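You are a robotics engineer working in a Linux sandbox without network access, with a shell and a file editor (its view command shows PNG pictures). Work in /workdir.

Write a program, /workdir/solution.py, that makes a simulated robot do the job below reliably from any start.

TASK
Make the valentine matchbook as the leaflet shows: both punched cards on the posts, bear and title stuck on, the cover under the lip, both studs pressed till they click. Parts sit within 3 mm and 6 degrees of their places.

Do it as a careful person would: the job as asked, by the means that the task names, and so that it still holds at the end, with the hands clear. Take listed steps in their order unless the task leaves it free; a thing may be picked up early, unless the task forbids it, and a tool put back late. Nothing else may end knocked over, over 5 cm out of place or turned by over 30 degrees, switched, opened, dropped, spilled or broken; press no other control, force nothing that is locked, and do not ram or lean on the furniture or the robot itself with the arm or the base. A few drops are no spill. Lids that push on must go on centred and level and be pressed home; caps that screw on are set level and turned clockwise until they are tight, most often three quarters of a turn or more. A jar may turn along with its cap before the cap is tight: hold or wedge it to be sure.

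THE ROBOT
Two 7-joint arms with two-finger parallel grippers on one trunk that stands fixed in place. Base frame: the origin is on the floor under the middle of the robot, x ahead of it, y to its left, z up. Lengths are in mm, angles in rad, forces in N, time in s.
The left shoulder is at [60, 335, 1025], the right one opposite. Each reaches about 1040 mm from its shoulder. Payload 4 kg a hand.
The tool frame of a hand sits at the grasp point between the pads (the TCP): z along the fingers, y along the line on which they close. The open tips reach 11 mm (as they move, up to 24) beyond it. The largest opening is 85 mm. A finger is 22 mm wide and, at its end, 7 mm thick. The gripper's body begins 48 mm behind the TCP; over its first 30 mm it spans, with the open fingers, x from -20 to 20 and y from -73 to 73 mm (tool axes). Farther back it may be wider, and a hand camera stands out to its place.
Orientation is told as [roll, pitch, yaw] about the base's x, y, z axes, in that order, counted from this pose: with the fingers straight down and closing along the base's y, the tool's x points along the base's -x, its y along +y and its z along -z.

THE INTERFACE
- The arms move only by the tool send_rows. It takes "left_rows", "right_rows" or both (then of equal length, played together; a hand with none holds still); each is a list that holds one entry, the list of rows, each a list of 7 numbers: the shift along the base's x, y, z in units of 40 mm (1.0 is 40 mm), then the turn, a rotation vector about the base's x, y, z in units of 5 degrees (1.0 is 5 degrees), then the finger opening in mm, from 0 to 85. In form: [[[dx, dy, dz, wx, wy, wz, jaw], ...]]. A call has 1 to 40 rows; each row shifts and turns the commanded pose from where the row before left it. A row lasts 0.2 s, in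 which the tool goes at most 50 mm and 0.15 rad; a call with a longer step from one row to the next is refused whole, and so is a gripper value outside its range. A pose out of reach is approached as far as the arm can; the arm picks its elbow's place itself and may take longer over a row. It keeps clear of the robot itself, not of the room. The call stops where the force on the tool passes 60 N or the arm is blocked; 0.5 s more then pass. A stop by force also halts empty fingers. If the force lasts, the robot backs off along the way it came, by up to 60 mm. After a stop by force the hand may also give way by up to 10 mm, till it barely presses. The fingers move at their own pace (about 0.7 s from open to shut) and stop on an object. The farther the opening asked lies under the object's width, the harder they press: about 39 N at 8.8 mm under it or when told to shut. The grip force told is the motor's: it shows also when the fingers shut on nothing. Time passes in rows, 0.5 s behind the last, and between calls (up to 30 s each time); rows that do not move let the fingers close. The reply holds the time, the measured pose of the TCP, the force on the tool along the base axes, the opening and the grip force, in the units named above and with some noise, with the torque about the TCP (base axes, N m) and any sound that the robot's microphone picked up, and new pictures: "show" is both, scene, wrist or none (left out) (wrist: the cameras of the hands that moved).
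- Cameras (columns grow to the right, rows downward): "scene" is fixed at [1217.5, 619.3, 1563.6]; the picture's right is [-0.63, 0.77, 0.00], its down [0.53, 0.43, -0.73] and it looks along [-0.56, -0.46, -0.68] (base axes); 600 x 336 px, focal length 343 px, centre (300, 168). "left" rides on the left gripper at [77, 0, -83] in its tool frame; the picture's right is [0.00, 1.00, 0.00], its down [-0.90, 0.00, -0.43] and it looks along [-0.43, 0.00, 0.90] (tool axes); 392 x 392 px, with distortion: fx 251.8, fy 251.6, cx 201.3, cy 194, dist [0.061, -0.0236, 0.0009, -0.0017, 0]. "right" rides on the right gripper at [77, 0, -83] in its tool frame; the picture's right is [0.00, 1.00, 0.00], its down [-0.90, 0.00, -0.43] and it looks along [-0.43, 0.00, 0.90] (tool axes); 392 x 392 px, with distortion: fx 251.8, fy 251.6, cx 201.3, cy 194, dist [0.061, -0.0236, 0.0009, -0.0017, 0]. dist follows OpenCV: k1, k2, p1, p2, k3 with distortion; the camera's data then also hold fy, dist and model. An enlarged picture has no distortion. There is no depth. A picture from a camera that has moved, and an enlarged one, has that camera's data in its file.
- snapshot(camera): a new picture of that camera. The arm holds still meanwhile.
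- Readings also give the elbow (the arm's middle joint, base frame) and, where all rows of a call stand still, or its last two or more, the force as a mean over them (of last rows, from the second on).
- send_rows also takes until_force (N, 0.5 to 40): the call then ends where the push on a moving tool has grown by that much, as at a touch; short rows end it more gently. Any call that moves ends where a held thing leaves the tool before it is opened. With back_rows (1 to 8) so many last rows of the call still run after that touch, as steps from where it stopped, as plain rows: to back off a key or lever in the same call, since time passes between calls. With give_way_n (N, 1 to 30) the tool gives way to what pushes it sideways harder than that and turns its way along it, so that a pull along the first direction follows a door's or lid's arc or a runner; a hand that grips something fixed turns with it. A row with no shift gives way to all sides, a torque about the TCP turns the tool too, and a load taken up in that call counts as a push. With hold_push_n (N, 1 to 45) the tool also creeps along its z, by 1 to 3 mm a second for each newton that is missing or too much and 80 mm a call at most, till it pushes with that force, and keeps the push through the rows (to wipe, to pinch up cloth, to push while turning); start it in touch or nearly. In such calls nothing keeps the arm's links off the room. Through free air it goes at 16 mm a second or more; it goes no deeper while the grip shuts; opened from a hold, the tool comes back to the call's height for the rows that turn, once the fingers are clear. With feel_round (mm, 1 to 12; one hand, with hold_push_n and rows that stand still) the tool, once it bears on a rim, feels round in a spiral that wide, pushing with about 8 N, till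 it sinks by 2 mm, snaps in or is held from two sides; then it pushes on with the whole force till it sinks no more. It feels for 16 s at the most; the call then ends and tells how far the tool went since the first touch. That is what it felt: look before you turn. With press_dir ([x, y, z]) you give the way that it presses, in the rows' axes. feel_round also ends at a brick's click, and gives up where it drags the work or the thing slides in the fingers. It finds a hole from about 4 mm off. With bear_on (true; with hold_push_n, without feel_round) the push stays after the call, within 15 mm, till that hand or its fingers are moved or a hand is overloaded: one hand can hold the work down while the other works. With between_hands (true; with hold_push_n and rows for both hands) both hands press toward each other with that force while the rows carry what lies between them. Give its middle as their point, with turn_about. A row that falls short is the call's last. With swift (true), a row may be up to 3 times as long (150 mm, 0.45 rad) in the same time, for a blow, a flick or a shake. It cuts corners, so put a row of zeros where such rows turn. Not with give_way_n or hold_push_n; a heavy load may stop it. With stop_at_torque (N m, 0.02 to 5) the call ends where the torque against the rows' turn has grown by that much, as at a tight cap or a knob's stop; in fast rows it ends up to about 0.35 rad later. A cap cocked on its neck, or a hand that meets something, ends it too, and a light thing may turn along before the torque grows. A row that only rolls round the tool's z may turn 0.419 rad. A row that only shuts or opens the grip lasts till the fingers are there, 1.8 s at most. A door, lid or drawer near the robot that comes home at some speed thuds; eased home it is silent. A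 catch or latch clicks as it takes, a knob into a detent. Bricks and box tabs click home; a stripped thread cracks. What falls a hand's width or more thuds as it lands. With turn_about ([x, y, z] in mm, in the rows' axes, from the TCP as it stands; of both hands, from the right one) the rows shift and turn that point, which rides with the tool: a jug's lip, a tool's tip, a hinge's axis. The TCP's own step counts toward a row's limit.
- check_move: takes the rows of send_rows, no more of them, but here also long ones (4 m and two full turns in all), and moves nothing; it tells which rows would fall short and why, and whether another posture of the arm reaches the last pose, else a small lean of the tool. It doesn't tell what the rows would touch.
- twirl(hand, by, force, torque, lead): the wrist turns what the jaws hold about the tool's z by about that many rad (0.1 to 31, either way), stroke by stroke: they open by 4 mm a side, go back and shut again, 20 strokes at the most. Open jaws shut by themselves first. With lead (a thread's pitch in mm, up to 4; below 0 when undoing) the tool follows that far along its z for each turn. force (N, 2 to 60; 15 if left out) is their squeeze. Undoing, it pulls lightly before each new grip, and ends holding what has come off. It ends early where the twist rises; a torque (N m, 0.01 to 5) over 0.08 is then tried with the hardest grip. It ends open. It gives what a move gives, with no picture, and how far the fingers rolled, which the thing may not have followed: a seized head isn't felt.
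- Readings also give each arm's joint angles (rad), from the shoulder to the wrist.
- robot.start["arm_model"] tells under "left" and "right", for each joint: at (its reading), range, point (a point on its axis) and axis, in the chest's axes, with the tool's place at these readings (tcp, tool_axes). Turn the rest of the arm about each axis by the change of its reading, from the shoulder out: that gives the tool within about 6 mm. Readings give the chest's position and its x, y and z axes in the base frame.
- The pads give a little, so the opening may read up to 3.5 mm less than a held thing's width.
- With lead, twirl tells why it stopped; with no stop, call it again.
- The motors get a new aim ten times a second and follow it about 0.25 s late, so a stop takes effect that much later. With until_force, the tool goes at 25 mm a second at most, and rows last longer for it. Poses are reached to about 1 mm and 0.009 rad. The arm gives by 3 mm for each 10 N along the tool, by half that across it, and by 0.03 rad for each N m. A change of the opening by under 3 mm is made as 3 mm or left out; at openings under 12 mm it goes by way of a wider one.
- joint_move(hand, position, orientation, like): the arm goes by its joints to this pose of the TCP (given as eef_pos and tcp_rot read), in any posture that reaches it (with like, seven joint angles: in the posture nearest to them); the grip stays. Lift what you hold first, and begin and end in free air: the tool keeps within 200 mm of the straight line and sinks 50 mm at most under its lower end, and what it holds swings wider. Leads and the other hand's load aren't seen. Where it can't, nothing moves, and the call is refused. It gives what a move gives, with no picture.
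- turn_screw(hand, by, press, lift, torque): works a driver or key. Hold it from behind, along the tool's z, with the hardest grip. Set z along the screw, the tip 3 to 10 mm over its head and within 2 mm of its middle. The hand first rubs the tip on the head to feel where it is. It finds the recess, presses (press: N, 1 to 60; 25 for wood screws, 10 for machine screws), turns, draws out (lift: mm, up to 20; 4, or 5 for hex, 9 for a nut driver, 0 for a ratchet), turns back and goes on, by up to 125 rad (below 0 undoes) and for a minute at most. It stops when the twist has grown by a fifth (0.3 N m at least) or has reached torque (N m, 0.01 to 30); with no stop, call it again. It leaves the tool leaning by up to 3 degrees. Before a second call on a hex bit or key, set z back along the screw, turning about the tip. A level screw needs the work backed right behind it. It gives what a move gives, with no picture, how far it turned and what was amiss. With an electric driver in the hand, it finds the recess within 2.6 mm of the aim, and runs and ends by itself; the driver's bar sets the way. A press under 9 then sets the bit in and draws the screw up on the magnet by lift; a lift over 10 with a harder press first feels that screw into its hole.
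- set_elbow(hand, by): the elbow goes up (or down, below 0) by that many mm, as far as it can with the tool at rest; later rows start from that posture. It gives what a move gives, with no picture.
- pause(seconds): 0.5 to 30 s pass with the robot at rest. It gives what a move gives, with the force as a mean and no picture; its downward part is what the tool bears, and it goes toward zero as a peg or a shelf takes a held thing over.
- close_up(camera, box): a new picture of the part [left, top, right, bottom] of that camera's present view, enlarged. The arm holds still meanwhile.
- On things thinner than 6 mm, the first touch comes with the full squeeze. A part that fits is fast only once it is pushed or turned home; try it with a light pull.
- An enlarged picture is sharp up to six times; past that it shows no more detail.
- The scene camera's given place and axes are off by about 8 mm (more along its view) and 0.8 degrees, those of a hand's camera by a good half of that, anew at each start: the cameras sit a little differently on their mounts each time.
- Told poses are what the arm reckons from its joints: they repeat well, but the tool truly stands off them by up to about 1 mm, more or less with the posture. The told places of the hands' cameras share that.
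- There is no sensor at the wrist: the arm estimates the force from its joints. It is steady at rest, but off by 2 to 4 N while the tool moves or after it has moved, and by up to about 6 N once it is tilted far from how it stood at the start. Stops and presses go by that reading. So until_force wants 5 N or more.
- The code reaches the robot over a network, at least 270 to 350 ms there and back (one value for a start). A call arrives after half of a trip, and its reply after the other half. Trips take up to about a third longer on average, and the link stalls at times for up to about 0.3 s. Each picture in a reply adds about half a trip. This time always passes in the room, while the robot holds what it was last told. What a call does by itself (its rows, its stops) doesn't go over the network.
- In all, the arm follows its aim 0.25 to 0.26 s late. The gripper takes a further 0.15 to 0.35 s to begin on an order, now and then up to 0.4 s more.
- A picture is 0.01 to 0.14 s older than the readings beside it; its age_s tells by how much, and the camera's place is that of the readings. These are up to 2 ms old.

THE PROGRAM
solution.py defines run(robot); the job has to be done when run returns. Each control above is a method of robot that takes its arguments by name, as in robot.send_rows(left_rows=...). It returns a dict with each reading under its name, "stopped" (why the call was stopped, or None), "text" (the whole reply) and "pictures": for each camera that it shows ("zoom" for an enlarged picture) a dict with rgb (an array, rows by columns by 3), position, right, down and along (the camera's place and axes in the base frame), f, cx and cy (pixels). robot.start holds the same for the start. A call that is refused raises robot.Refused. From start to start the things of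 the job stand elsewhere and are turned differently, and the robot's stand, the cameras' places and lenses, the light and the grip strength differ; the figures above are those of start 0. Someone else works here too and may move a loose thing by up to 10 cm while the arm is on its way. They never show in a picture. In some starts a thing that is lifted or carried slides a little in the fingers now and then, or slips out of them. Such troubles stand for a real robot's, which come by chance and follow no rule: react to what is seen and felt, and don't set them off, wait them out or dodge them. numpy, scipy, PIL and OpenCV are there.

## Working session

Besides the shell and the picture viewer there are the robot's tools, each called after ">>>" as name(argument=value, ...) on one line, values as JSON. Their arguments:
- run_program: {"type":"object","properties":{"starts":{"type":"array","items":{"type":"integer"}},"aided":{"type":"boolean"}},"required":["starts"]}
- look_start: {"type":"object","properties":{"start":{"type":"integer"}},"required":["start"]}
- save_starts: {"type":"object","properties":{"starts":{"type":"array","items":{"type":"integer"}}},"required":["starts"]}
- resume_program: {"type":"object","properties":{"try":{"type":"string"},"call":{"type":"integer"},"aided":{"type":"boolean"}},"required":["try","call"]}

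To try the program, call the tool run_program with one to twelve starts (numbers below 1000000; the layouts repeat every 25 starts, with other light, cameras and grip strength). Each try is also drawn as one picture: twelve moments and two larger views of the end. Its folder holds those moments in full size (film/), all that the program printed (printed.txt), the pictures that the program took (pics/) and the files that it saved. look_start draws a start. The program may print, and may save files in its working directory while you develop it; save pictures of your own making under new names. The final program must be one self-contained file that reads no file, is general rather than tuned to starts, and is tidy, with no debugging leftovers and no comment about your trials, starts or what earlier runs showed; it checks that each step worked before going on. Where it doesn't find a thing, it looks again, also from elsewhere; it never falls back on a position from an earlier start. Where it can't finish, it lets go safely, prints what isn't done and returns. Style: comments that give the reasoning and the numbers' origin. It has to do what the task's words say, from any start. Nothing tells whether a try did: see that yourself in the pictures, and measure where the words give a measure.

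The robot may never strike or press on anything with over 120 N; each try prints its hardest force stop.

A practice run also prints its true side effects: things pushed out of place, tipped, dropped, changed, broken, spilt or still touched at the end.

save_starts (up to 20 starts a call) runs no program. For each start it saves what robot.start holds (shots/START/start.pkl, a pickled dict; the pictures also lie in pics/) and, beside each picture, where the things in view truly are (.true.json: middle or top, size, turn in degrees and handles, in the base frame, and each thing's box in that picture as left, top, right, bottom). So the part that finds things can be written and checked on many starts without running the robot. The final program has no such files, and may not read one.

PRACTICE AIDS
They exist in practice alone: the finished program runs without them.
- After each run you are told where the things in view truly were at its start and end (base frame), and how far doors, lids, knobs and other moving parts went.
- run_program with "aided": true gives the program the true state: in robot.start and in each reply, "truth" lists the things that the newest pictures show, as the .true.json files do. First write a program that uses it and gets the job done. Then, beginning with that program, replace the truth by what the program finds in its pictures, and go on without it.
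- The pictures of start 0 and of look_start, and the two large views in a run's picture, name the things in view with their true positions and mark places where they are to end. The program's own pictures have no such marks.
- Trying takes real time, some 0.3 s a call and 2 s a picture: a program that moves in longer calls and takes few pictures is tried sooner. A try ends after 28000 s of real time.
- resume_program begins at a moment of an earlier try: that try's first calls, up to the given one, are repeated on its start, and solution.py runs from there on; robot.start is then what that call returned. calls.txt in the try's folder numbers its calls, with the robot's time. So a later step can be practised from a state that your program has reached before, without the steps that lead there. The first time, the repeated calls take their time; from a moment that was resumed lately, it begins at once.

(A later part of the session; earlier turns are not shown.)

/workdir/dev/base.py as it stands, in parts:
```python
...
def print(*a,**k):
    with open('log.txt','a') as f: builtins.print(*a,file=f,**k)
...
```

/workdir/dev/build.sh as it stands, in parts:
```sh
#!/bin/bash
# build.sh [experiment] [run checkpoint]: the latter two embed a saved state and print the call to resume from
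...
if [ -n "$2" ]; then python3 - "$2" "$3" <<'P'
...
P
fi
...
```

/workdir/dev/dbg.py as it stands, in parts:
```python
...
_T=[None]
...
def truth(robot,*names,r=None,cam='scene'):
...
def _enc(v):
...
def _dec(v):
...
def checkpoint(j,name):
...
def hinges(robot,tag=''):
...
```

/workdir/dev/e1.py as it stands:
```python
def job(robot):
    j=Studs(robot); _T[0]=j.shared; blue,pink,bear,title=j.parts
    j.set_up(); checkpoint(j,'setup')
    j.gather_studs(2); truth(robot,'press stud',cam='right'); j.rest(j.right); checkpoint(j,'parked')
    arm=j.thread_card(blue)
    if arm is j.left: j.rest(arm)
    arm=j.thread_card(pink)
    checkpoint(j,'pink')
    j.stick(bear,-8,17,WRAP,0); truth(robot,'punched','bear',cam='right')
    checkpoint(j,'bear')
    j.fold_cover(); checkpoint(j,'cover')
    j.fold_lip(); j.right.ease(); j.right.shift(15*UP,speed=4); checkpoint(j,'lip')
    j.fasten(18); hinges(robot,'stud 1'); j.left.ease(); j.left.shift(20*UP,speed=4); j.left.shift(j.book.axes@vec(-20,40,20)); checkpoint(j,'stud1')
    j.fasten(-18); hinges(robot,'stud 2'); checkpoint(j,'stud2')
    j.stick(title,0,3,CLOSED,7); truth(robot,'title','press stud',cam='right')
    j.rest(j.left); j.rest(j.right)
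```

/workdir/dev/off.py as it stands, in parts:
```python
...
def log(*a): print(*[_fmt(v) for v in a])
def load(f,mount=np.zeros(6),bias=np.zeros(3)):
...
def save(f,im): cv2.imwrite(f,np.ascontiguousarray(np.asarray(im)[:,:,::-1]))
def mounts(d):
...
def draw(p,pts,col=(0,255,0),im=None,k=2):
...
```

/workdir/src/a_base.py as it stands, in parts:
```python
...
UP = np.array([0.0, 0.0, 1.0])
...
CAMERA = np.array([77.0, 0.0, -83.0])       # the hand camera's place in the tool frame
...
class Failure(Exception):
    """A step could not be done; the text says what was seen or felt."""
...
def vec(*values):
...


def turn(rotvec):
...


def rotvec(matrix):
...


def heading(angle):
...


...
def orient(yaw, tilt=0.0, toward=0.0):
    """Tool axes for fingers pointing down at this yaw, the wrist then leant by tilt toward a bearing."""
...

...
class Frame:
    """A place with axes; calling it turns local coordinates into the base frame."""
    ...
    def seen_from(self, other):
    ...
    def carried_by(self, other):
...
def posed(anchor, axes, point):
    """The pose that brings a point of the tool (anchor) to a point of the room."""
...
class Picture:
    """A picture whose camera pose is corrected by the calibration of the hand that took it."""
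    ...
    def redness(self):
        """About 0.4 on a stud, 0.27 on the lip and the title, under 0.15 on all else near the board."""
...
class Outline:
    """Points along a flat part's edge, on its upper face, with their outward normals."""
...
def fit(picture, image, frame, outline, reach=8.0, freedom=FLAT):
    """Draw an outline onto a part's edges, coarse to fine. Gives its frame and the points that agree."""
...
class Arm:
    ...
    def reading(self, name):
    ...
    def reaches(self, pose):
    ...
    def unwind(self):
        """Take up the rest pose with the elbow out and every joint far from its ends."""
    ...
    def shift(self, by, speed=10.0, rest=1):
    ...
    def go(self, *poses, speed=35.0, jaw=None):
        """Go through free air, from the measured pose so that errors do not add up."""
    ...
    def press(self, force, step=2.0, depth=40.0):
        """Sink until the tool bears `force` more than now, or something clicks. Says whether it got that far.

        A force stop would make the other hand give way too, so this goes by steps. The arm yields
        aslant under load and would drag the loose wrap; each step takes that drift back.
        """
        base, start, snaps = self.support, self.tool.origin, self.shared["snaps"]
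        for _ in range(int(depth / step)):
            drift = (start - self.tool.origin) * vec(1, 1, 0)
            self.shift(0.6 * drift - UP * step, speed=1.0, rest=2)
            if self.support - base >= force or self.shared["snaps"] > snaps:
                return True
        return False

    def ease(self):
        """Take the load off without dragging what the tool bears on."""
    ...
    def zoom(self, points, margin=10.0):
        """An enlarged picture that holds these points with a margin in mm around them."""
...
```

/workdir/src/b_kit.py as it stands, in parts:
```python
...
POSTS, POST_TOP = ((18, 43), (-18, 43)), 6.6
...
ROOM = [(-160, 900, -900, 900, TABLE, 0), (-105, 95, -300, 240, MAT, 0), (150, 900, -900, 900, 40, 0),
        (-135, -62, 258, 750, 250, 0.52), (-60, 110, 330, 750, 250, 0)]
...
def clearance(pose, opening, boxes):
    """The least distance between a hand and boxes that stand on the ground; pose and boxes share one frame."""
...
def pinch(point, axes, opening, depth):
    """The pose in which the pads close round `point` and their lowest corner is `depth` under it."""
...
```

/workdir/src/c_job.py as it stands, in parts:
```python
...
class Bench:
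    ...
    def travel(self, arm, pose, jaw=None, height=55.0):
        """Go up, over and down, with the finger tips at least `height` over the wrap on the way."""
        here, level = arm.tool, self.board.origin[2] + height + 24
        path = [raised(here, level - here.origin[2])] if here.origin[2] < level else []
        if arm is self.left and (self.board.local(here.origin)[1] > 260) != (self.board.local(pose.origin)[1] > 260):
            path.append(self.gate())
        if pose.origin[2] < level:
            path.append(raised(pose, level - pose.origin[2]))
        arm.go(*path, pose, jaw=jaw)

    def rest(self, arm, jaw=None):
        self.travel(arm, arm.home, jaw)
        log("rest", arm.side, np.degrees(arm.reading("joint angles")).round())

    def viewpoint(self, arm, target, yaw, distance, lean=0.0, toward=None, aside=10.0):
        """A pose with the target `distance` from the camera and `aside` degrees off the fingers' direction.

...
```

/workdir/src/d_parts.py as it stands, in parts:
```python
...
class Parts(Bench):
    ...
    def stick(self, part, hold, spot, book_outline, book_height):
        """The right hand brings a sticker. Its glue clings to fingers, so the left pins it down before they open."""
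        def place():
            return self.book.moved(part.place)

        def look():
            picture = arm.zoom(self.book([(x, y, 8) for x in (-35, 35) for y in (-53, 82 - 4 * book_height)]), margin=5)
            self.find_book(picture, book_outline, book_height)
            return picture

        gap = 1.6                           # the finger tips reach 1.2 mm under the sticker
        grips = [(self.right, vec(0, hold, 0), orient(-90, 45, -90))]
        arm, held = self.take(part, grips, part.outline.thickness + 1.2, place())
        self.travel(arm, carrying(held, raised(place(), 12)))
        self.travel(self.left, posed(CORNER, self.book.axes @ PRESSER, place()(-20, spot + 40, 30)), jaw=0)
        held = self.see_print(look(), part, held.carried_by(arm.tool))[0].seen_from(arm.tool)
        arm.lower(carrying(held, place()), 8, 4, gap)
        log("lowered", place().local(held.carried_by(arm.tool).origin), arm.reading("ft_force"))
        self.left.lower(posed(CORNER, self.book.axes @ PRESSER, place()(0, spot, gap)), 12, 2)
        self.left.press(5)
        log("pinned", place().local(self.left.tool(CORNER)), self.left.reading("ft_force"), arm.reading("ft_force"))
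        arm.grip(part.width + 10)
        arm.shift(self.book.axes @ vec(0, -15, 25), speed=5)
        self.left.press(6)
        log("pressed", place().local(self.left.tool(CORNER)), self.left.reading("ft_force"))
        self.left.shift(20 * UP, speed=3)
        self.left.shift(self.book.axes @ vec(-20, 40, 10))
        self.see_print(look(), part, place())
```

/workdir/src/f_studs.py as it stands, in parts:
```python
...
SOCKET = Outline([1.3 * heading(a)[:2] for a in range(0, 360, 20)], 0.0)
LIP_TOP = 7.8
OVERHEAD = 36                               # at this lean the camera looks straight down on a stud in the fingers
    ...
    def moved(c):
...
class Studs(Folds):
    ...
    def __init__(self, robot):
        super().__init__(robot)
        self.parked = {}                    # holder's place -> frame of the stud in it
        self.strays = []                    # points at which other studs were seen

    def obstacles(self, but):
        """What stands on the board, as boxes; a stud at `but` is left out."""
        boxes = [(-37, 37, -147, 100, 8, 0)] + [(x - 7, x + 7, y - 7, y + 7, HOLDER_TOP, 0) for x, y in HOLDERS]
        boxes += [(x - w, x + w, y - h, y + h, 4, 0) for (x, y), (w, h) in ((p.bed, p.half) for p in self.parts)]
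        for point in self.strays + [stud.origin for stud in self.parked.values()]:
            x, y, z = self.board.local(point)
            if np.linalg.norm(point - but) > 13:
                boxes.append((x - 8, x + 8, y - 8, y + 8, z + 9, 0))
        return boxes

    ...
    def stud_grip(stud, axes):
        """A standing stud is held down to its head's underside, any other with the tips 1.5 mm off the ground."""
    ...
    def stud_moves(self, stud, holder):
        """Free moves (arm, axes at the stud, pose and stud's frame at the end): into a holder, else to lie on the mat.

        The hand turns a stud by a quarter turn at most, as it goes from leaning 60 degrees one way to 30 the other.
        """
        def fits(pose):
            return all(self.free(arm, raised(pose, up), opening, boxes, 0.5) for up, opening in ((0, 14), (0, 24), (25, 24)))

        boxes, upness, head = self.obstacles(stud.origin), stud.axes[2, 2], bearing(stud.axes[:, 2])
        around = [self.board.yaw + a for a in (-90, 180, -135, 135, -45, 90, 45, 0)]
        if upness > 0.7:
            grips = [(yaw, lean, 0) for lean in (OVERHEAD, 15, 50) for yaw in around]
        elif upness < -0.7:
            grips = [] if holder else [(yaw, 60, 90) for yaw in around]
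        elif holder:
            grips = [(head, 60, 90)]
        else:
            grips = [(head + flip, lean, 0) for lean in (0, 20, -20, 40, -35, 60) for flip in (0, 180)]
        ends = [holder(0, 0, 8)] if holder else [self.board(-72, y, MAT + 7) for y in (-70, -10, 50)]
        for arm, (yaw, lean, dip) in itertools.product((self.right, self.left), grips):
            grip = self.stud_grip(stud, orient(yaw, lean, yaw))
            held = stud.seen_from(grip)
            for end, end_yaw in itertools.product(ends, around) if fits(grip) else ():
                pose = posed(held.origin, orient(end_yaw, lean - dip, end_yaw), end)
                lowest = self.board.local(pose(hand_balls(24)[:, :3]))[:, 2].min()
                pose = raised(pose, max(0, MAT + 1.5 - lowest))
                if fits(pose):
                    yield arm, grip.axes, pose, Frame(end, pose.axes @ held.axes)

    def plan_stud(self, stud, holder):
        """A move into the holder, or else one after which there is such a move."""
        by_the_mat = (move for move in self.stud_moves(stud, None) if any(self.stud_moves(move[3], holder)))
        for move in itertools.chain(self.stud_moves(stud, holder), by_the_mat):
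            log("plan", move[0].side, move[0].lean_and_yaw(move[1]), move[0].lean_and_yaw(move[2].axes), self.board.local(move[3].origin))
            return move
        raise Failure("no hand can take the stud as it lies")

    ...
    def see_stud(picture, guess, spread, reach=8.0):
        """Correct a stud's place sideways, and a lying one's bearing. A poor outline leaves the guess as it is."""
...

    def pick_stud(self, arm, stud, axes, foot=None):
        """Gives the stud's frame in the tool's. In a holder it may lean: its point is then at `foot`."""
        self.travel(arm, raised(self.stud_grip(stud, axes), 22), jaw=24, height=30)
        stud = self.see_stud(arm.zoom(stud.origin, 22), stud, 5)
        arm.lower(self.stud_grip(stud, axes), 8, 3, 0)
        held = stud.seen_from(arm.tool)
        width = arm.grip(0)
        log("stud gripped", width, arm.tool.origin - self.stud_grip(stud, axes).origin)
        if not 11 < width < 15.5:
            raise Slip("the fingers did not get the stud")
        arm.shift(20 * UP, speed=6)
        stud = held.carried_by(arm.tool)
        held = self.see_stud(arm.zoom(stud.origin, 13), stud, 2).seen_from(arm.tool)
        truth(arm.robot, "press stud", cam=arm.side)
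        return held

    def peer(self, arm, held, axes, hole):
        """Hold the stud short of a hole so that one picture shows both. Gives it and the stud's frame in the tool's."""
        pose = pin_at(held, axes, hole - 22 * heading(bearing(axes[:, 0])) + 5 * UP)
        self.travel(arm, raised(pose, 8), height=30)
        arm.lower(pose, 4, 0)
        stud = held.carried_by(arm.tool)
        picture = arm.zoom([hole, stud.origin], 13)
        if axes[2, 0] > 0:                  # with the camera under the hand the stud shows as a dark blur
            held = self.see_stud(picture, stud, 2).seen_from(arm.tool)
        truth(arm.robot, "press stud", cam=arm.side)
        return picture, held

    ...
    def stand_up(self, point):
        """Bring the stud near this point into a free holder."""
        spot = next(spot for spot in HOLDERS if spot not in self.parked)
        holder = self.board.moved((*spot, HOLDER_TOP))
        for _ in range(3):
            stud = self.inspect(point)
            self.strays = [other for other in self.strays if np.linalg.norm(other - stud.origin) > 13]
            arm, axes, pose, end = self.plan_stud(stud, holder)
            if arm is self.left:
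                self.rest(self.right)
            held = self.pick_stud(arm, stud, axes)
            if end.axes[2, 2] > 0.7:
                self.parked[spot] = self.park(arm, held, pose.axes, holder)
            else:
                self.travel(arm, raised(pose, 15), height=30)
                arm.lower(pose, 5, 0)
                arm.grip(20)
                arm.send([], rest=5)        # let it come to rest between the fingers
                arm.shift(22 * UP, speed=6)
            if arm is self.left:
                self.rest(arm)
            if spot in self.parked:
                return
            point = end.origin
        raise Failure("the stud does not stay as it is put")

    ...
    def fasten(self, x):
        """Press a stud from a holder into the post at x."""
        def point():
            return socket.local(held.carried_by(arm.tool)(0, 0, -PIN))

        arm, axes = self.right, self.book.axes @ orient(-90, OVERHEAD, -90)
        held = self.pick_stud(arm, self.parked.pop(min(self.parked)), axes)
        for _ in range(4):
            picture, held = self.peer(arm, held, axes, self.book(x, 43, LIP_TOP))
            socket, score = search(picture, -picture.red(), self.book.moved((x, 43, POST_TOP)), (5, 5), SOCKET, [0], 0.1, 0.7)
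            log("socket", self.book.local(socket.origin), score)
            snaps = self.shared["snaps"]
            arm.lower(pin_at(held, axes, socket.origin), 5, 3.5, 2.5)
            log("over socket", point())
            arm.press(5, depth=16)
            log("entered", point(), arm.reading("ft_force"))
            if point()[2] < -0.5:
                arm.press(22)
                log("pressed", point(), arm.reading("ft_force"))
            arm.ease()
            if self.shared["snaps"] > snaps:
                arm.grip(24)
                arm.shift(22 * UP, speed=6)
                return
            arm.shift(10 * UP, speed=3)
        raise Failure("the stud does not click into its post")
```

```bash
cd /workdir; cat > /tmp/t.py <<'P'
exec(open('/workdir/dev/off.py').read())
import sys
def zooms(d,times):
    out=[]
    Z=sorted(glob.glob(d+'/pics/*_zoom.json')); calls=[l.split() for l in open(d+'/calls.txt')]
    return Z
d='runs/034_start1'
print(open(d+'/calls.txt').read().split('\n')[60][:200]); print(json.load(open(sorted(glob.glob(d+'/pics/*_zoom.json'))[10])).keys())
P
python3 /tmp/t.py; grep -n close_up runs/034_start1/calls.txt | cut -c1-60 | awk '{printf "%s %s %s; ", $1,$2,$3}'; ls runs/034_start1/pics/*zoom.png | xargs -n1 basename | tr '\n' ' '
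```

```text
61 144.9 s snapshot
dict_keys(['position', 'right', 'down', 'along', 'f', 'cx', 'cy', 'age_s'])
8:8 26.6 s; 10:10 35.3 s; 12:12 39.5 s; 14:14 44.2 s; 25:25 69.1 s; 27:27 77.8 s; 29:29 82.1 s; 31:31 86.7 s; 45:45 119.4 s; 47:47 123.8 s; 49:49 127.8 s; 55:55 137.4 s; 60:60 144.3 s; 73:73 163.5 s; 75:75 167.4 s; 77:77 172.1 s; 79:79 178.6 s; 85:85 188.1 s; 90:90 196.6 s; 103:103 215.5 s; 107:107 229.0 s; 114:114 241.4 s; 117:117 245.7 s; 123:123 253.9 s; 126:126 258.4 s; 129:129 271.3 s; 136:136 284.1 s; 139:139 288.7 s; 145:145 296.8 s; 148:148 301.6 s; 150:150 305.1 s; 158:158 322.7 s; 174:174 352.3 s; 184:184 369.8 s; 220:220 434.2 s; 253:253 490.8 s; 259:259 500.3 s; 264:264 507.0 s; 288:288 546.3 s; 294:294 555.8 s; 299:299 562.3 s; 319:319 593.8 s; 327:327 609.7 s; 344:344 640.8 s; 010_zoom.png 013_zoom.png 015_zoom.png 018_zoom.png 032_zoom.png 036_zoom.png 038_zoom.png 041_zoom.png 059_zoom.png 062_zoom.png 065_zoom.png 072_zoom.png 078_zoom.png 093_zoom.png 095_zoom.png 098_zoom.png 100_zoom.png 107_zoom.png 113_zoom.png 127_zoom.png 133_zoom.png 141_zoom.png 144_zoom.png 150_zoom.png 154_zoom.png 158_zoom.png 166_zoom.png 169_zoom.png 175_zoom.png 179_zoom.png 181_zoom.png 190_zoom.png 207_zoom.png 218_zoom.png 255_zoom.png 288_zoom.png 294_zoom.png 299_zoom.png 324_zoom.png 330_zoom.png 335_zoom.png 356_zoom.png 364_zoom.png 382_zoom.png 
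```

```bash
cd /workdir; cat >> dev/dbg.py <<'P'
_K=[0]
def keep(tag,picture,**kw):
    import pickle; _K[0]+=1; t=_T[0]['reply']['time_s']
    pickle.dump((picture.data,picture.arm.mount,picture.arm.bias,{k:_enc(v) for k,v in kw.items()}),open(f'k{t:06.1f}_{tag}.pkl','wb'))
P
cat >> dev/off.py <<'P'
def kept(f):
    import pickle; d,m,b,kw=pickle.load(open(f,'rb'))
    return Picture(d,types.SimpleNamespace(mount=m,bias=b)),{k:_dec(v) for k,v in kw.items()}
P
cat > /tmp/t.py <<'P'
exec(open('/workdir/dev/off.py').read())
fs=[f'034_start1/pics/{n:03d}_zoom' for n in(72,78,107,113,294,299,335)]+[sorted(glob.glob('runs/034_start17/pics/*zoom.png'))[-1][5:]]
pal=np.array([(0,0,0),(40,40,90),(0,90,200),(0,180,180),(0,200,0),(230,230,0),(255,130,0),(255,0,0),(255,0,255),(255,255,255)],np.uint8)
A=[];B=[]
for f in fs:
    p=load('runs/'+f); A.append(p.rgb.astype(np.uint8)); B.append(pal[np.clip((p.redness()-0.1)/0.05,0,9).astype(int)])
save('/tmp/a.png',cv2.resize(np.vstack([np.hstack(A),np.hstack(B)]),None,fx=0.63,fy=0.63,interpolation=cv2.INTER_AREA))
P
python3 /tmp/t.py
```

```text
(no output)
```

View /tmp/a.png

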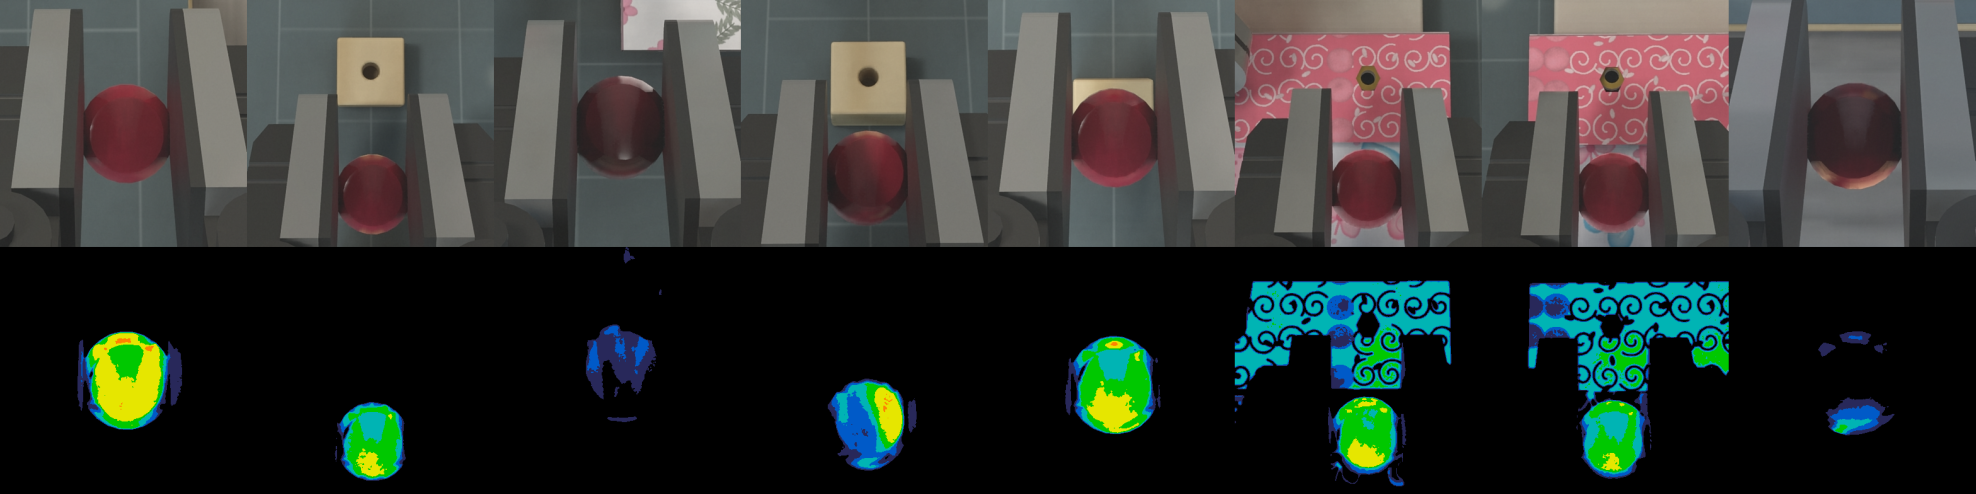

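```bash
cd /workdir; cat > /tmp/t.py <<'P'
exec(open('/workdir/dev/off.py').read())
PINCHED = Outline([np.clip(7 * heading(a)[:2], (-7, -6.2), (7, 6.2)) for a in range(0, 360, 10)], 7.0)
fs=[('034_start1',n,l) for n,l in((72,36),(78,36),(107,50),(113,50),(294,36),(299,36),(330,36),(335,36))]+[('034_start17',-1,36),('033_start17',77,36),('033_start1',76,36),('033_start1',104,36)]
A=[]
for d,n,lean in fs:
    f=f'runs/{d}/pics/{n:03d}_zoom' if n>0 else sorted(glob.glob(f'runs/{d}/pics/*zoom.png'))[-1]
    p=load(f,mounts('runs/'+d)[0])
    R=p.told.axes@np.column_stack([(0, 1, 0), (-0.902, 0, -0.431), (-0.431, 0, 0.902)]).T
    tool=posed(CAMERA,R,p.told.origin)
    held=Frame((0,0,0),turn(180*UP)).seen_from(pinch(vec(0,0,0),orient(0,lean,0),14,4.5 if d[2]=='4' else 2.5))
    g=held.carried_by(tool).moved((0,0,2))
    im=np.minimum(p.rgb[...,0]-1.6*p.rgb[...,1],0)
    fr,ag=fit(p,im,g,PINCHED,2.5,vec(2,2,0.01,0.01,0.01,0.01))
    log(d,n,fr.seen_from(g).origin,ag.mean())
    A.append(draw(p,fr(PINCHED.points),im=np.repeat(np.clip(255+2*im,0,255)[...,None],3,2).astype(np.uint8)//2+p.rgb.astype(np.uint8)//2,k=1))
save('/tmp/a.png',cv2.resize(np.vstack([np.hstack(A[:6]),np.hstack(A[6:])]),None,fx=0.8,fy=0.8,interpolation=cv2.INTER_AREA))
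P
python3 /tmp/t.py
```

```text
034_start1 72 [-0.99, 0.18, -0.0] 0.64
034_start1 78 [-1.07, 0.19, -0.0] 0.61
034_start1 107 [-0.41, 0.83, -0.0] 0.67
034_start1 113 [-0.07, 0.23, 0.0] 0.67
034_start1 294 [-1.15, 0.22, -0.0] 0.61
034_start1 299 [-1.16, 0.7, 0.0] 0.50
034_start1 330 [-1.26, 0.19, -0.0] 0.67
034_start1 335 [-1.15, 0.03, -0.0] 0.64
034_start17 -1 [-1.59, -0.02, -0.0] 0.69
033_start17 77 [-1.04, -0.31, -0.0] 0.67
033_start1 76 [-1.76, 0.03, -0.0] 0.69
033_start1 104 [0.2, 0.1, -0.0] 0.69
```

View /tmp/a.png

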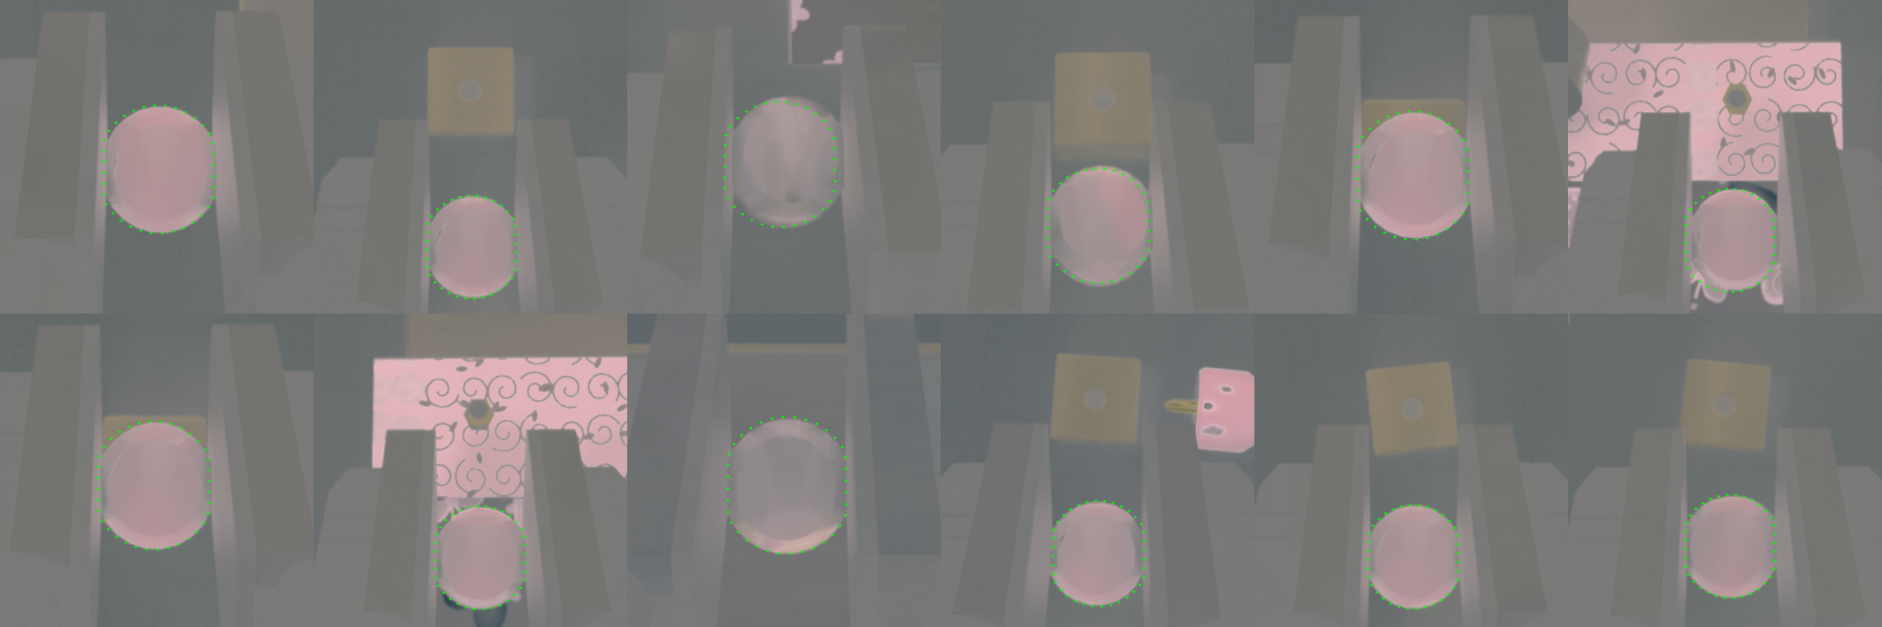

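```bash
cd /workdir; python3 - <<'P'
s=open('/tmp/t.py').read()
s=s[:s.index("    im=np.minimum")]+'''    R,G=p.rgb[...,0],p.rgb[...,1]; out=[]
    for im in (-G,-np.log(G+10),np.minimum(R-1.6*G,0)-0.7*G, np.minimum(np.log((R+10)/(G+10)),0.25)*2-np.log(G+10)):
        fr,ag=fit(p,im,g,PINCHED,2.5,vec(2,2,0.01,0.01,0.01,0.01)); out+=[fr.seen_from(g).origin[:2],ag.mean(),'|']
    log(d,n,*out)
'''
open('/tmp/t2.py','w').write(s)
P
python3 /tmp/t2.py
```

```text
034_start1 72 [-0.87, -0.06] 0.83 | [-0.87, -0.09] 0.83 | [-0.98, 0.18] 0.67 | [-1.0, 0.15] 0.67 |
034_start1 78 [-0.58, -0.07] 0.67 | [-0.52, -0.07] 0.53 | [-1.09, 0.18] 0.56 | [-1.13, 0.08] 0.75 |
034_start1 107 [-0.02, -0.05] 0.67 | [0.03, -0.11] 0.72 | [0.08, -0.25] 0.56 | [0.09, -0.27] 0.56 |
034_start1 113 [0.03, -0.23] 0.72 | [0.04, -0.23] 0.78 | [0.13, -0.23] 0.58 | [-0.32, 0.78] 0.67 |
034_start1 294 [-1.46, -0.05] 0.31 | [-1.38, -0.09] 0.67 | [-1.0, -0.18] 0.61 | [-1.16, 0.18] 0.61 |
034_start1 299 [-1.1, 0.25] 0.50 | [-1.47, -0.05] 0.67 | [-1.13, 0.32] 0.44 | [-1.26, 0.89] 0.50 |
034_start1 330 [-1.5, -0.08] 0.39 | [0.19, -0.08] 0.47 | [-1.24, 0.14] 0.69 | [-1.29, 0.16] 0.69 |
034_start1 335 [-1.52, -0.09] 0.58 | [0.13, -0.08] 0.47 | [-1.14, -0.01] 0.67 | [-1.22, 0.16] 0.69 |
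034_start17 -1 [-1.75, -0.1] 0.53 | [-1.81, -0.03] 0.75 | [-1.59, -0.01] 0.56 | [-1.74, -0.21] 0.58 |
033_start17 77 [-0.64, -0.06] 0.50 | [-0.51, -0.03] 0.44 | [-1.03, -0.3] 0.67 | [-1.09, -0.29] 0.69 |
033_start1 76 [-1.57, -0.1] 0.94 | [-1.34, -0.12] 0.67 | [-1.75, 0.03] 0.67 | [-1.86, -0.12] 0.75 |
033_start1 104 [-0.04, -0.08] 0.75 | [-0.09, -0.07] 0.69 | [0.18, -0.02] 0.78 | [0.15, -0.07] 0.83 |
```

```bash
cd /workdir; cat >> dev/off.py <<'P'
def fake(board,cls=None):
    r={'pictures':{'left':{},'right':{}}}
    for s in('left','right'): r.update({s+'_eef_pos':np.zeros(3),s+'_tcp_rot':np.zeros(3)})
    j=(cls or Studs)(types.SimpleNamespace(start=r)); j.board=j.book=Frame(board); return j
P
cat > /tmp/t.py <<'P'
exec(open('/workdir/dev/off.py').read())
j=fake((640,20,768.7)); stud=Frame(j.board(109.5,93.7,-14),turn((180,0,0)))
for arm in(j.right,j.left):
  for yaw in (-90,180,-135,135,-45,90,45,0):
    g=j.stud_grip(stud,orient(yaw,60,yaw))
    log(arm.side,yaw,arm.reaches(g),np.array([clearance(g.seen_from(j.board),24,[b]) for b in ROOM+j.obstacles(stud.origin)]).round())
P
python3 /tmp/t.py
```

```text
right -90 True [2.0, -4.0, -28.0, 216.0, 226.0, 12.0, 170.0, 183.0, 42.0, 101.0, 130.0, 174.0]
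right 180 True [2.0, 4.0, 30.0, 117.0, 162.0, 4.0, 203.0, 243.0, -1.0, 219.0, 36.0, 288.0]
right -135 True [2.0, -3.0, 19.0, 167.0, 215.0, 3.0, 111.0, 137.0, 32.0, 141.0, 73.0, 171.0]
right 135 False [2.0, -3.0, 19.0, -50.0, 2.0, 3.0, 256.0, 298.0, 8.0, 273.0, 47.0, 348.0]
right -45 False [2.0, -0.0, -32.0, 226.0, 215.0, 51.0, 230.0, 261.0, 53.0, 193.0, 144.0, 286.0]
right 90 False [2.0, -4.0, -28.0, 44.0, -46.0, 34.0, 284.0, 323.0, 0.0, 281.0, 87.0, 362.0]
right 45 False [2.0, -0.0, -32.0, 161.0, 121.0, 51.0, 291.0, 327.0, 34.0, 275.0, 140.0, 362.0]
right 0 False [2.0, 10.0, -28.0, 211.0, 175.0, 62.0, 282.0, 319.0, 42.0, 245.0, 148.0, 346.0]
left -90 False [2.0, -4.0, -28.0, 216.0, 226.0, 12.0, 170.0, 183.0, 42.0, 101.0, 130.0, 174.0]
left 180 True [2.0, 4.0, 30.0, 117.0, 162.0, 4.0, 203.0, 243.0, -1.0, 219.0, 36.0, 288.0]
left -135 True [2.0, -3.0, 19.0, 167.0, 215.0, 3.0, 111.0, 137.0, 32.0, 141.0, 73.0, 171.0]
left 135 True [2.0, -3.0, 19.0, -50.0, 2.0, 3.0, 256.0, 298.0, 8.0, 273.0, 47.0, 348.0]
left -45 False [2.0, -0.0, -32.0, 226.0, 215.0, 51.0, 230.0, 261.0, 53.0, 193.0, 144.0, 286.0]
left 90 True [2.0, -4.0, -28.0, 44.0, -46.0, 34.0, 284.0, 323.0, 0.0, 281.0, 87.0, 362.0]
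left 45 False [2.0, -0.0, -32.0, 161.0, 121.0, 51.0, 291.0, 327.0, 34.0, 275.0, 140.0, 362.0]
left 0 False [2.0, 10.0, -28.0, 211.0, 175.0, 62.0, 282.0, 319.0, 42.0, 245.0, 148.0, 346.0]
```

```bash
cd /workdir; python3 - <<'P'
s=open('/workdir/src/f_studs.py').read()
s=s.replace('''        around = [self.board.yaw + a for a in (-90, 180, -135, 135, -45, 90, 45, 0)]
''','''        around = [self.board.yaw - 90 + a for a in sorted(range(-180, 180, 15), key=abs)]
''')
s=s.replace('''[(yaw, 60, 90) for yaw in around]
''','''[(yaw, lean, dip) for lean, dip in ((60, 90), (20, 0)) for yaw in around]
''')
s=s.replace('''        """A move into the holder, or else one after which there is such a move."""''','''        """A move into the holder, else one after which there is such a move, else any into the open."""''')
s=s.replace("by_the_mat):\n","by_the_mat, self.stud_moves(stud, None)):\n")
s=s.replace("for _ in range(3):\n            stud = self.inspect","for _ in range(4):\n            stud = self.inspect")
s=s.replace('''boxes = [(-37, 37, -147, 100, 8, 0)] +''','''boxes = [(-37, 37, -147, 100, 1, 0), (-37, 37, -54, 54, self.book_top, 0), (-25, 25, 36, 50, POST_TOP, 0)]
        boxes +=''')
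s=s.replace('''        self.strays = []                    #''','''        self.book_top = 0.0
        self.strays = []                    #''')
s=s.replace('''LIP_TOP =''','''PINCHED = Outline([np.clip(7 * heading(a)[:2], (-7, -6.2), (7, 6.2)) for a in range(0, 360, 10)], 7.0)
LIP_TOP =''')
s=s.replace('''        held = stud.seen_from(arm.tool)
        width''','''        held = stud.seen_from(arm.tool)
        held.origin[1] = 0                  # the fingers bring it to the middle
        width''')
s=s.replace('''        stud = held.carried_by(arm.tool)
        held = self.see_stud(arm.zoom(stud.origin, 13), stud, 2).seen_from(arm.tool)
        truth(arm.robot, "press stud", cam=arm.side)
        return held''','''        return held''')
s=s.replace("hole - 22 * heading","hole - 24 * heading")
s=s.replace('''        stud = held.carried_by(arm.tool)
        picture = arm.zoom([hole, stud.origin], 13)
        if axes[2, 0] > 0:                  # with the camera under the hand the stud shows as a dark blur
            held = self.see_stud(picture, stud, 2).seen_from(arm.tool)
''','''        stud = held.carried_by(arm.tool)
        picture = arm.zoom([hole, stud.origin], 13)
        if axes[2, 0] > 0:                  # only from above does its rim show between the fingers
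            rim = Frame(stud(0, 0, 2), turn(arm.tool.yaw * UP))
            # In the fingers' shadow it is darker than all around it, as well as redder.
            red, green = picture.red(), picture.rgb[..., 1]
            seen, agree = fit(picture, np.minimum(red - 1.6 * green, 0) - 0.7 * green, rim, PINCHED, 3,
                              vec(2, 0.15, 0.01, 0.01, 0.01, 0.01))
            log("held stud", seen.seen_from(rim).origin, agree.mean()); keep("peer", picture, rim=rim)
            held = Frame(stud.origin + seen.origin - rim.origin, stud.axes).seen_from(arm.tool)
''')
s=s.replace("def pick_stud(self, arm, stud, axes, foot=None):\n        \"\"\"Gives the stud's frame in the tool's. In a holder it may lean: its point is then at `foot`.\"\"\"","def pick_stud(self, arm, stud, axes):\n        \"\"\"Gives the stud's frame in the tool's.\"\"\"")
open('/workdir/src/f_studs.py','w').write(s)
s=open('/workdir/src/a_base.py').read()
s=s.replace("self.shift(0.6 * drift - UP * step","self.shift(0.8 * drift - UP * step")
open('/workdir/src/a_base.py','w').write(s)
s=open('/workdir/src/d_parts.py').read()
s=s.replace("        self.left.press(5)\n","        self.left.press(4, step=1)\n").replace('''        self.left.press(6)
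''','''        hinges(arm.robot, "pinned")
        self.left.press(3, step=1)
''').replace("        self.left.shift(20 * UP, speed=3)\n","        hinges(arm.robot, 'pressed')\n        self.left.ease()\n        self.left.shift(15 * UP, speed=3)\n")
open('/workdir/src/d_parts.py','w').write(s)
s=open('/workdir/src/c_job.py').read()
s=s.replace('''        arm.go(*path, pose, jaw=jaw)
''','''        arm.go(*path, pose, jaw=jaw)
        error = arm.tool.seen_from(pose)
        if np.linalg.norm(error.origin) > 4 or np.linalg.norm(rotvec(error.axes)) > 3:
            raise Failure(f"the {arm.side} arm did not reach the pose asked of it")
''').replace('''        log("rest", arm.side, np.degrees(arm.reading("joint angles")).round())
''','''        log("rest", arm.side, np.degrees(arm.reading("joint angles")).round())
        if arm.reading("joint angles")[5] < 0:      # the wrist has flipped over on the way
            arm.unwind()
''')
open('/workdir/src/c_job.py','w').write(s)
s=open('/workdir/dev/e1.py').read()
s=s.replace("checkpoint(j,'stud1')","hinges(robot,'left off'); checkpoint(j,'stud1')").replace("checkpoint(j,'stud2')","checkpoint(j,'stud2'); robot.pause(seconds=20); hinges(robot,'waited')")
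s=s.replace("j.rest(j.left); j.rest(j.right)","hinges(robot,'title'); j.rest(j.left); j.rest(j.right); robot.pause(seconds=20); hinges(robot,'end')")
open('/workdir/dev/e1.py','w').write(s)
P
cat > /tmp/t.py <<'P'
exec(open('/workdir/dev/off.py').read())
import time
j=fake((640,20,768.7)); stud=Frame(j.board(109.5,93.7,-14),turn((180,0,0))); H=j.board.moved((-75,-205,-2.5))
for k in range(3):
    t=time.time(); m=j.plan_stud(stud,H); stud=m[3]; print(time.time()-t)
    if stud.axes[2,2]>0.7: break
P
python3 /tmp/t.py; dev/build.sh
```

```text
plan right [10.0, -17.32, -150.0] [20.0, 0.0, -90.0] [-72.0, -70.0, -4.0]
0.2188858985900879
plan right [60.0, 0.0, -90.0] [-30.0, 0.0, -90.0] [-72.0, -70.0, -4.0]
0.002128124237060547
plan right [60.0, 0.0, -90.0] [-30.0, 0.0, -90.0] [-75.0, -205.0, 5.5]
0.001077413558959961
```

>>> run_program(starts=[17,8,0], aided=true)

```text
start 17: the program ran to its end; ended at 160 s after 75 calls; force stops 0; side effects: none; picture: runs/035_start17/film.png
truly, at the start (base frame, mm): blue punched card middle [675.0, 155.0, 771.0], turned 178.0 degrees; pink punched card middle [675.0, -275.0, 771.0], turned -178.0 degrees; padded bear sticker middle [580.0, 138.0, 771.0], turned 180.0 degrees; padded title sticker middle [580.0, -295.0, 771.0], turned 180.0 degrees; red press stud middle [521.0, -173.0, 758.0], turned -173.0 degrees; red press stud middle [585.0, -190.0, 765.0], turned 88.0 degrees; matchbook wrap front cover middle [640.0, -133.0, 768.0], turned to -0.0 degrees (shut 90.0, open 0.0); matchbook wrap spine middle [640.0, -86.0, 768.0], turned to -0.0 degrees (shut 90.0, open 0.0); grey project board middle [635.0, -60.0, 760.0], turned -90.0 degrees; matchbook wrap middle [640.0, -30.0, 768.0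], turned 180.0 degrees; matchbook leaflet middle [610.0, 484.0, 883.0], turned -90.0 degrees; matchbook wrap foot fold middle [640.0, 26.0, 768.0], turned to 0.0 degrees (shut 90.0, open 0.0); matchbook wrap lip middle [640.0, 41.0, 768.0], turned to 0.0 degrees (shut 90.0, open 0.0); floral card scrap middle [836.0, -204.0, 756.0], turned -92.0 degrees
truly, at the end (base frame, mm): blue punched card middle [675.0, 155.0, 771.0], turned 178.0 degrees; pink punched card middle [675.0, -275.0, 771.0], turned -178.0 degrees; padded bear sticker middle [580.0, 138.0, 771.0], turned 180.0 degrees; padded title sticker middle [580.0, -295.0, 771.0], turned 180.0 degrees; red press stud middle [564.0, -189.0, 770.0], turned -158.0 degrees; red press stud middle [585.0, -190.0, 765.0], turned 88.0 degrees; matchbook wrap front cover middle [640.0, -133.0, 769.0], turned to -0.0 degrees (shut 90.0, open 0.0); matchbook wrap spine middle [640.0, -85.0, 769.0], turned to 0.2 degrees (shut 90.0, open 0.0); grey project board middle [635.0, -60.0, 760.0], turned -90.0 degrees; matchbook wrap middle [640.0, -30.0, 768.0], turned -180.0 degrees; matchbook wrap foot fold middle [640.0, 26.0, 769.0], turned to 0.1 degrees (shut 90.0, open 0.0); matchbook wrap lip middle [640.0, 42.0, 769.0], turned to 0.0 degrees (shut 90.0, open 0.0); floral card scrap middle [836.0, -204.0, 756.0], turned -92.0 degrees; matchbook leaflet middle [610.0, 484.0, 883.0], turned -90.0 degrees; word sticker middle [796.0, -455.0, 751.0], turned -90.0 degrees; word sticker middle [815.0, -455.0, 751.0], turned -90.0 degrees
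truly, parts that move: matchbook wrap front cover turns from 90 (shut) to 0 (open) degrees: -0 at the start, -0 to -0 on the way, -0 at the end; matchbook wrap spine turns from 90 (shut) to 0 (open) degrees: -0 at the start, -0 to 0.2 on the way, 0.2 at the end; matchbook wrap foot fold turns from 90 (shut) to 0 (open) degrees: 0 at the start, 0 to 0.1 on the way, 0.1 at the end; matchbook wrap lip turns from 90 (shut) to 0 (open) degrees: 0 at the start, 0 to 0 on the way, 0 at the end
CRASH

start 8: the program ran to its end; ended at 271 s after 128 calls; force stops 0; side effects: mb board is still touched; mb stud0 is still touched; picture: runs/035_start8/film.png
truly, at the start (base frame, mm): blue punched card middle [675.0, 205.0, 771.0], turned 178.0 degrees; pink punched card middle [675.0, -225.0, 771.0], turned -178.0 degrees; padded bear sticker middle [580.0, 188.0, 771.0], turned 180.0 degrees; padded title sticker middle [580.0, -245.0, 771.0], turned 180.0 degrees; red press stud middle [750.0, 113.0, 758.0], turned -97.0 degrees; red press stud middle [727.0, -226.0, 766.0], turned -27.0 degrees; matchbook wrap front cover middle [640.0, -83.0, 768.0], turned to -0.0 degrees (shut 90.0, open 0.0); matchbook wrap spine middle [640.0, -36.0, 768.0], turned to -0.0 degrees (shut 90.0, open 0.0); matchbook leaflet middle [643.0, 542.0, 883.0], turned -87.0 degrees; matchbook wrap middle [640.0, 20.0, 768.0], turned 180.0 degrees; grey project board middle [635.0, -10.0, 760.0], turned -90.0 degrees; matchbook wrap lip middle [640.0, 91.0, 768.0], turned to 0.0 degrees (shut 90.0, open 0.0); matchbook wrap foot fold middle [640.0, 76.0, 768.0], turned to 0.0 degrees (shut 90.0, open 0.0)
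truly, at the end (base frame, mm): blue punched card middle [675.0, 205.0, 771.0], turned 178.0 degrees; pink punched card middle [674.0, -225.0, 771.0], turned -178.0 degrees; padded bear sticker middle [579.0, 188.0, 771.0], turned 180.0 degrees; padded title sticker middle [579.0, -245.0, 771.0], turned 180.0 degrees; red press stud middle [564.0, -185.0, 771.0], turned 46.0 degrees; red press stud middle [564.0, -140.0, 770.0], turned -28.0 degrees; matchbook wrap front cover middle [638.0, -83.0, 769.0], turned to -0.0 degrees (shut 90.0, open 0.0); matchbook wrap spine middle [638.0, -35.0, 769.0], turned to 0.1 degrees (shut 90.0, open 0.0); grey project board middle [634.0, -10.0, 760.0], turned -90.0 degrees; matchbook wrap middle [638.0, 20.0, 768.0], turned 180.0 degrees; matchbook wrap foot fold middle [639.0, 76.0, 769.0], turned to 0.1 degrees (shut 90.0, open 0.0); matchbook wrap lip middle [639.0, 91.0, 769.0], turned to 0.0 degrees (shut 90.0, open 0.0); floral card scrap middle [836.0, -154.0, 756.0], turned -92.0 degrees; word sticker middle [796.0, -405.0, 751.0], turned -90.0 degrees; matchbook leaflet middle [643.0, 542.0, 883.0], turned -87.0 degrees; word sticker middle [815.0, -405.0, 751.0], turned -90.0 degrees
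truly, parts that move: matchbook wrap front cover turns from 90 (shut) to 0 (open) degrees: -0 at the start, -0 to -0 on the way, -0 at the end; matchbook wrap spine turns from 90 (shut) to 0 (open) degrees: -0 at the start, -0 to 0.1 on the way, 0.1 at the end; matchbook wrap lip turns from 90 (shut) to 0 (open) degrees: 0 at the start, 0 to 0 on the way, 0 at the end; matchbook wrap foot fold turns from 90 (shut) to 0 (open) degrees: 0 at the start, 0 to 0.1 on the way, 0.1 at the end
CRASH

start 0: the program ran to its end; ended at 185 s after 82 calls; force stops 0; side effects: mb board is still touched; mb stud0 is still touched; picture: runs/035_start0/film.png
truly, at the start (base frame, mm): blue punched card middle [675.0, 155.0, 771.0], turned 178.0 degrees; pink punched card middle [675.0, -275.0, 771.0], turned -178.0 degrees; padded bear sticker middle [580.0, 139.0, 771.0], turned -180.0 degrees; padded title sticker middle [580.0, -295.0, 771.0], turned -180.0 degrees; red press stud middle [496.0, -331.0, 757.0], turned -90.0 degrees; red press stud middle [743.0, -141.0, 758.0], turned -2.0 degrees; matchbook wrap lip middle [640.0, 41.0, 768.0], turned to 0.0 degrees (shut 90.0, open 0.0); matchbook wrap front cover middle [640.0, -133.0, 768.0], turned to -0.0 degrees (shut 90.0, open 0.0); matchbook wrap foot fold middle [640.0, 26.0, 768.0], turned to 0.0 degrees (shut 90.0, open 0.0); matchbook wrap spine middle [640.0, -85.0, 768.0], turned to -0.0 degrees (shut 90.0, open 0.0); matchbook wrap middle [640.0, -30.0, 768.0], turned -180.0 degrees; grey project board middle [635.0, -60.0, 760.0], turned -90.0 degrees
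truly, at the end (base frame, mm): blue punched card middle [675.0, 155.0, 771.0], turned 178.0 degrees; pink punched card middle [673.0, -275.0, 771.0], turned -178.0 degrees; padded bear sticker middle [579.0, 138.0, 771.0], turned 180.0 degrees; padded title sticker middle [578.0, -295.0, 771.0], turned 180.0 degrees; red press stud middle [563.0, -190.0, 773.0], turned 177.0 degrees; matchbook wrap front cover middle [639.0, -133.0, 769.0], turned to -0.0 degrees (shut 90.0, open 0.0); matchbook wrap spine middle [639.0, -85.0, 769.0], turned to 0.2 degrees (shut 90.0, open 0.0); grey project board middle [634.0, -60.0, 760.0], turned -90.0 degrees; matchbook wrap middle [639.0, -30.0, 768.0], turned 180.0 degrees; matchbook wrap foot fold middle [639.0, 26.0, 769.0], turned to 0.1 degrees (shut 90.0, open 0.0); matchbook wrap lip middle [639.0, 42.0, 769.0], turned to -0.0 degrees (shut 90.0, open 0.0); floral card scrap middle [836.0, -203.0, 756.0], turned -92.0 degrees; matchbook leaflet middle [635.0, 478.0, 883.0], turned -95.0 degrees; decorated library card middle [918.0, -128.0, 765.0], turned -68.0 degrees; word sticker middle [796.0, -455.0, 751.0], turned -90.0 degrees; word sticker middle [815.0, -455.0, 751.0], turned -90.0 degrees
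truly, parts that move: matchbook wrap lip turns from 90 (shut) to 0 (open) degrees: 0 at the start, 0 to 0 on the way, -0 at the end; matchbook wrap front cover turns from 90 (shut) to 0 (open) degrees: -0 at the start, -0 to -0 on the way, -0 at the end; matchbook wrap foot fold turns from 90 (shut) to 0 (open) degrees: 0 at the start, 0 to 0.1 on the way, 0.1 at the end; matchbook wrap spine turns from 90 (shut) to 0 (open) degrees: -0 at the start, -0 to 0.2 on the way, 0.2 at the end
CRASH
```

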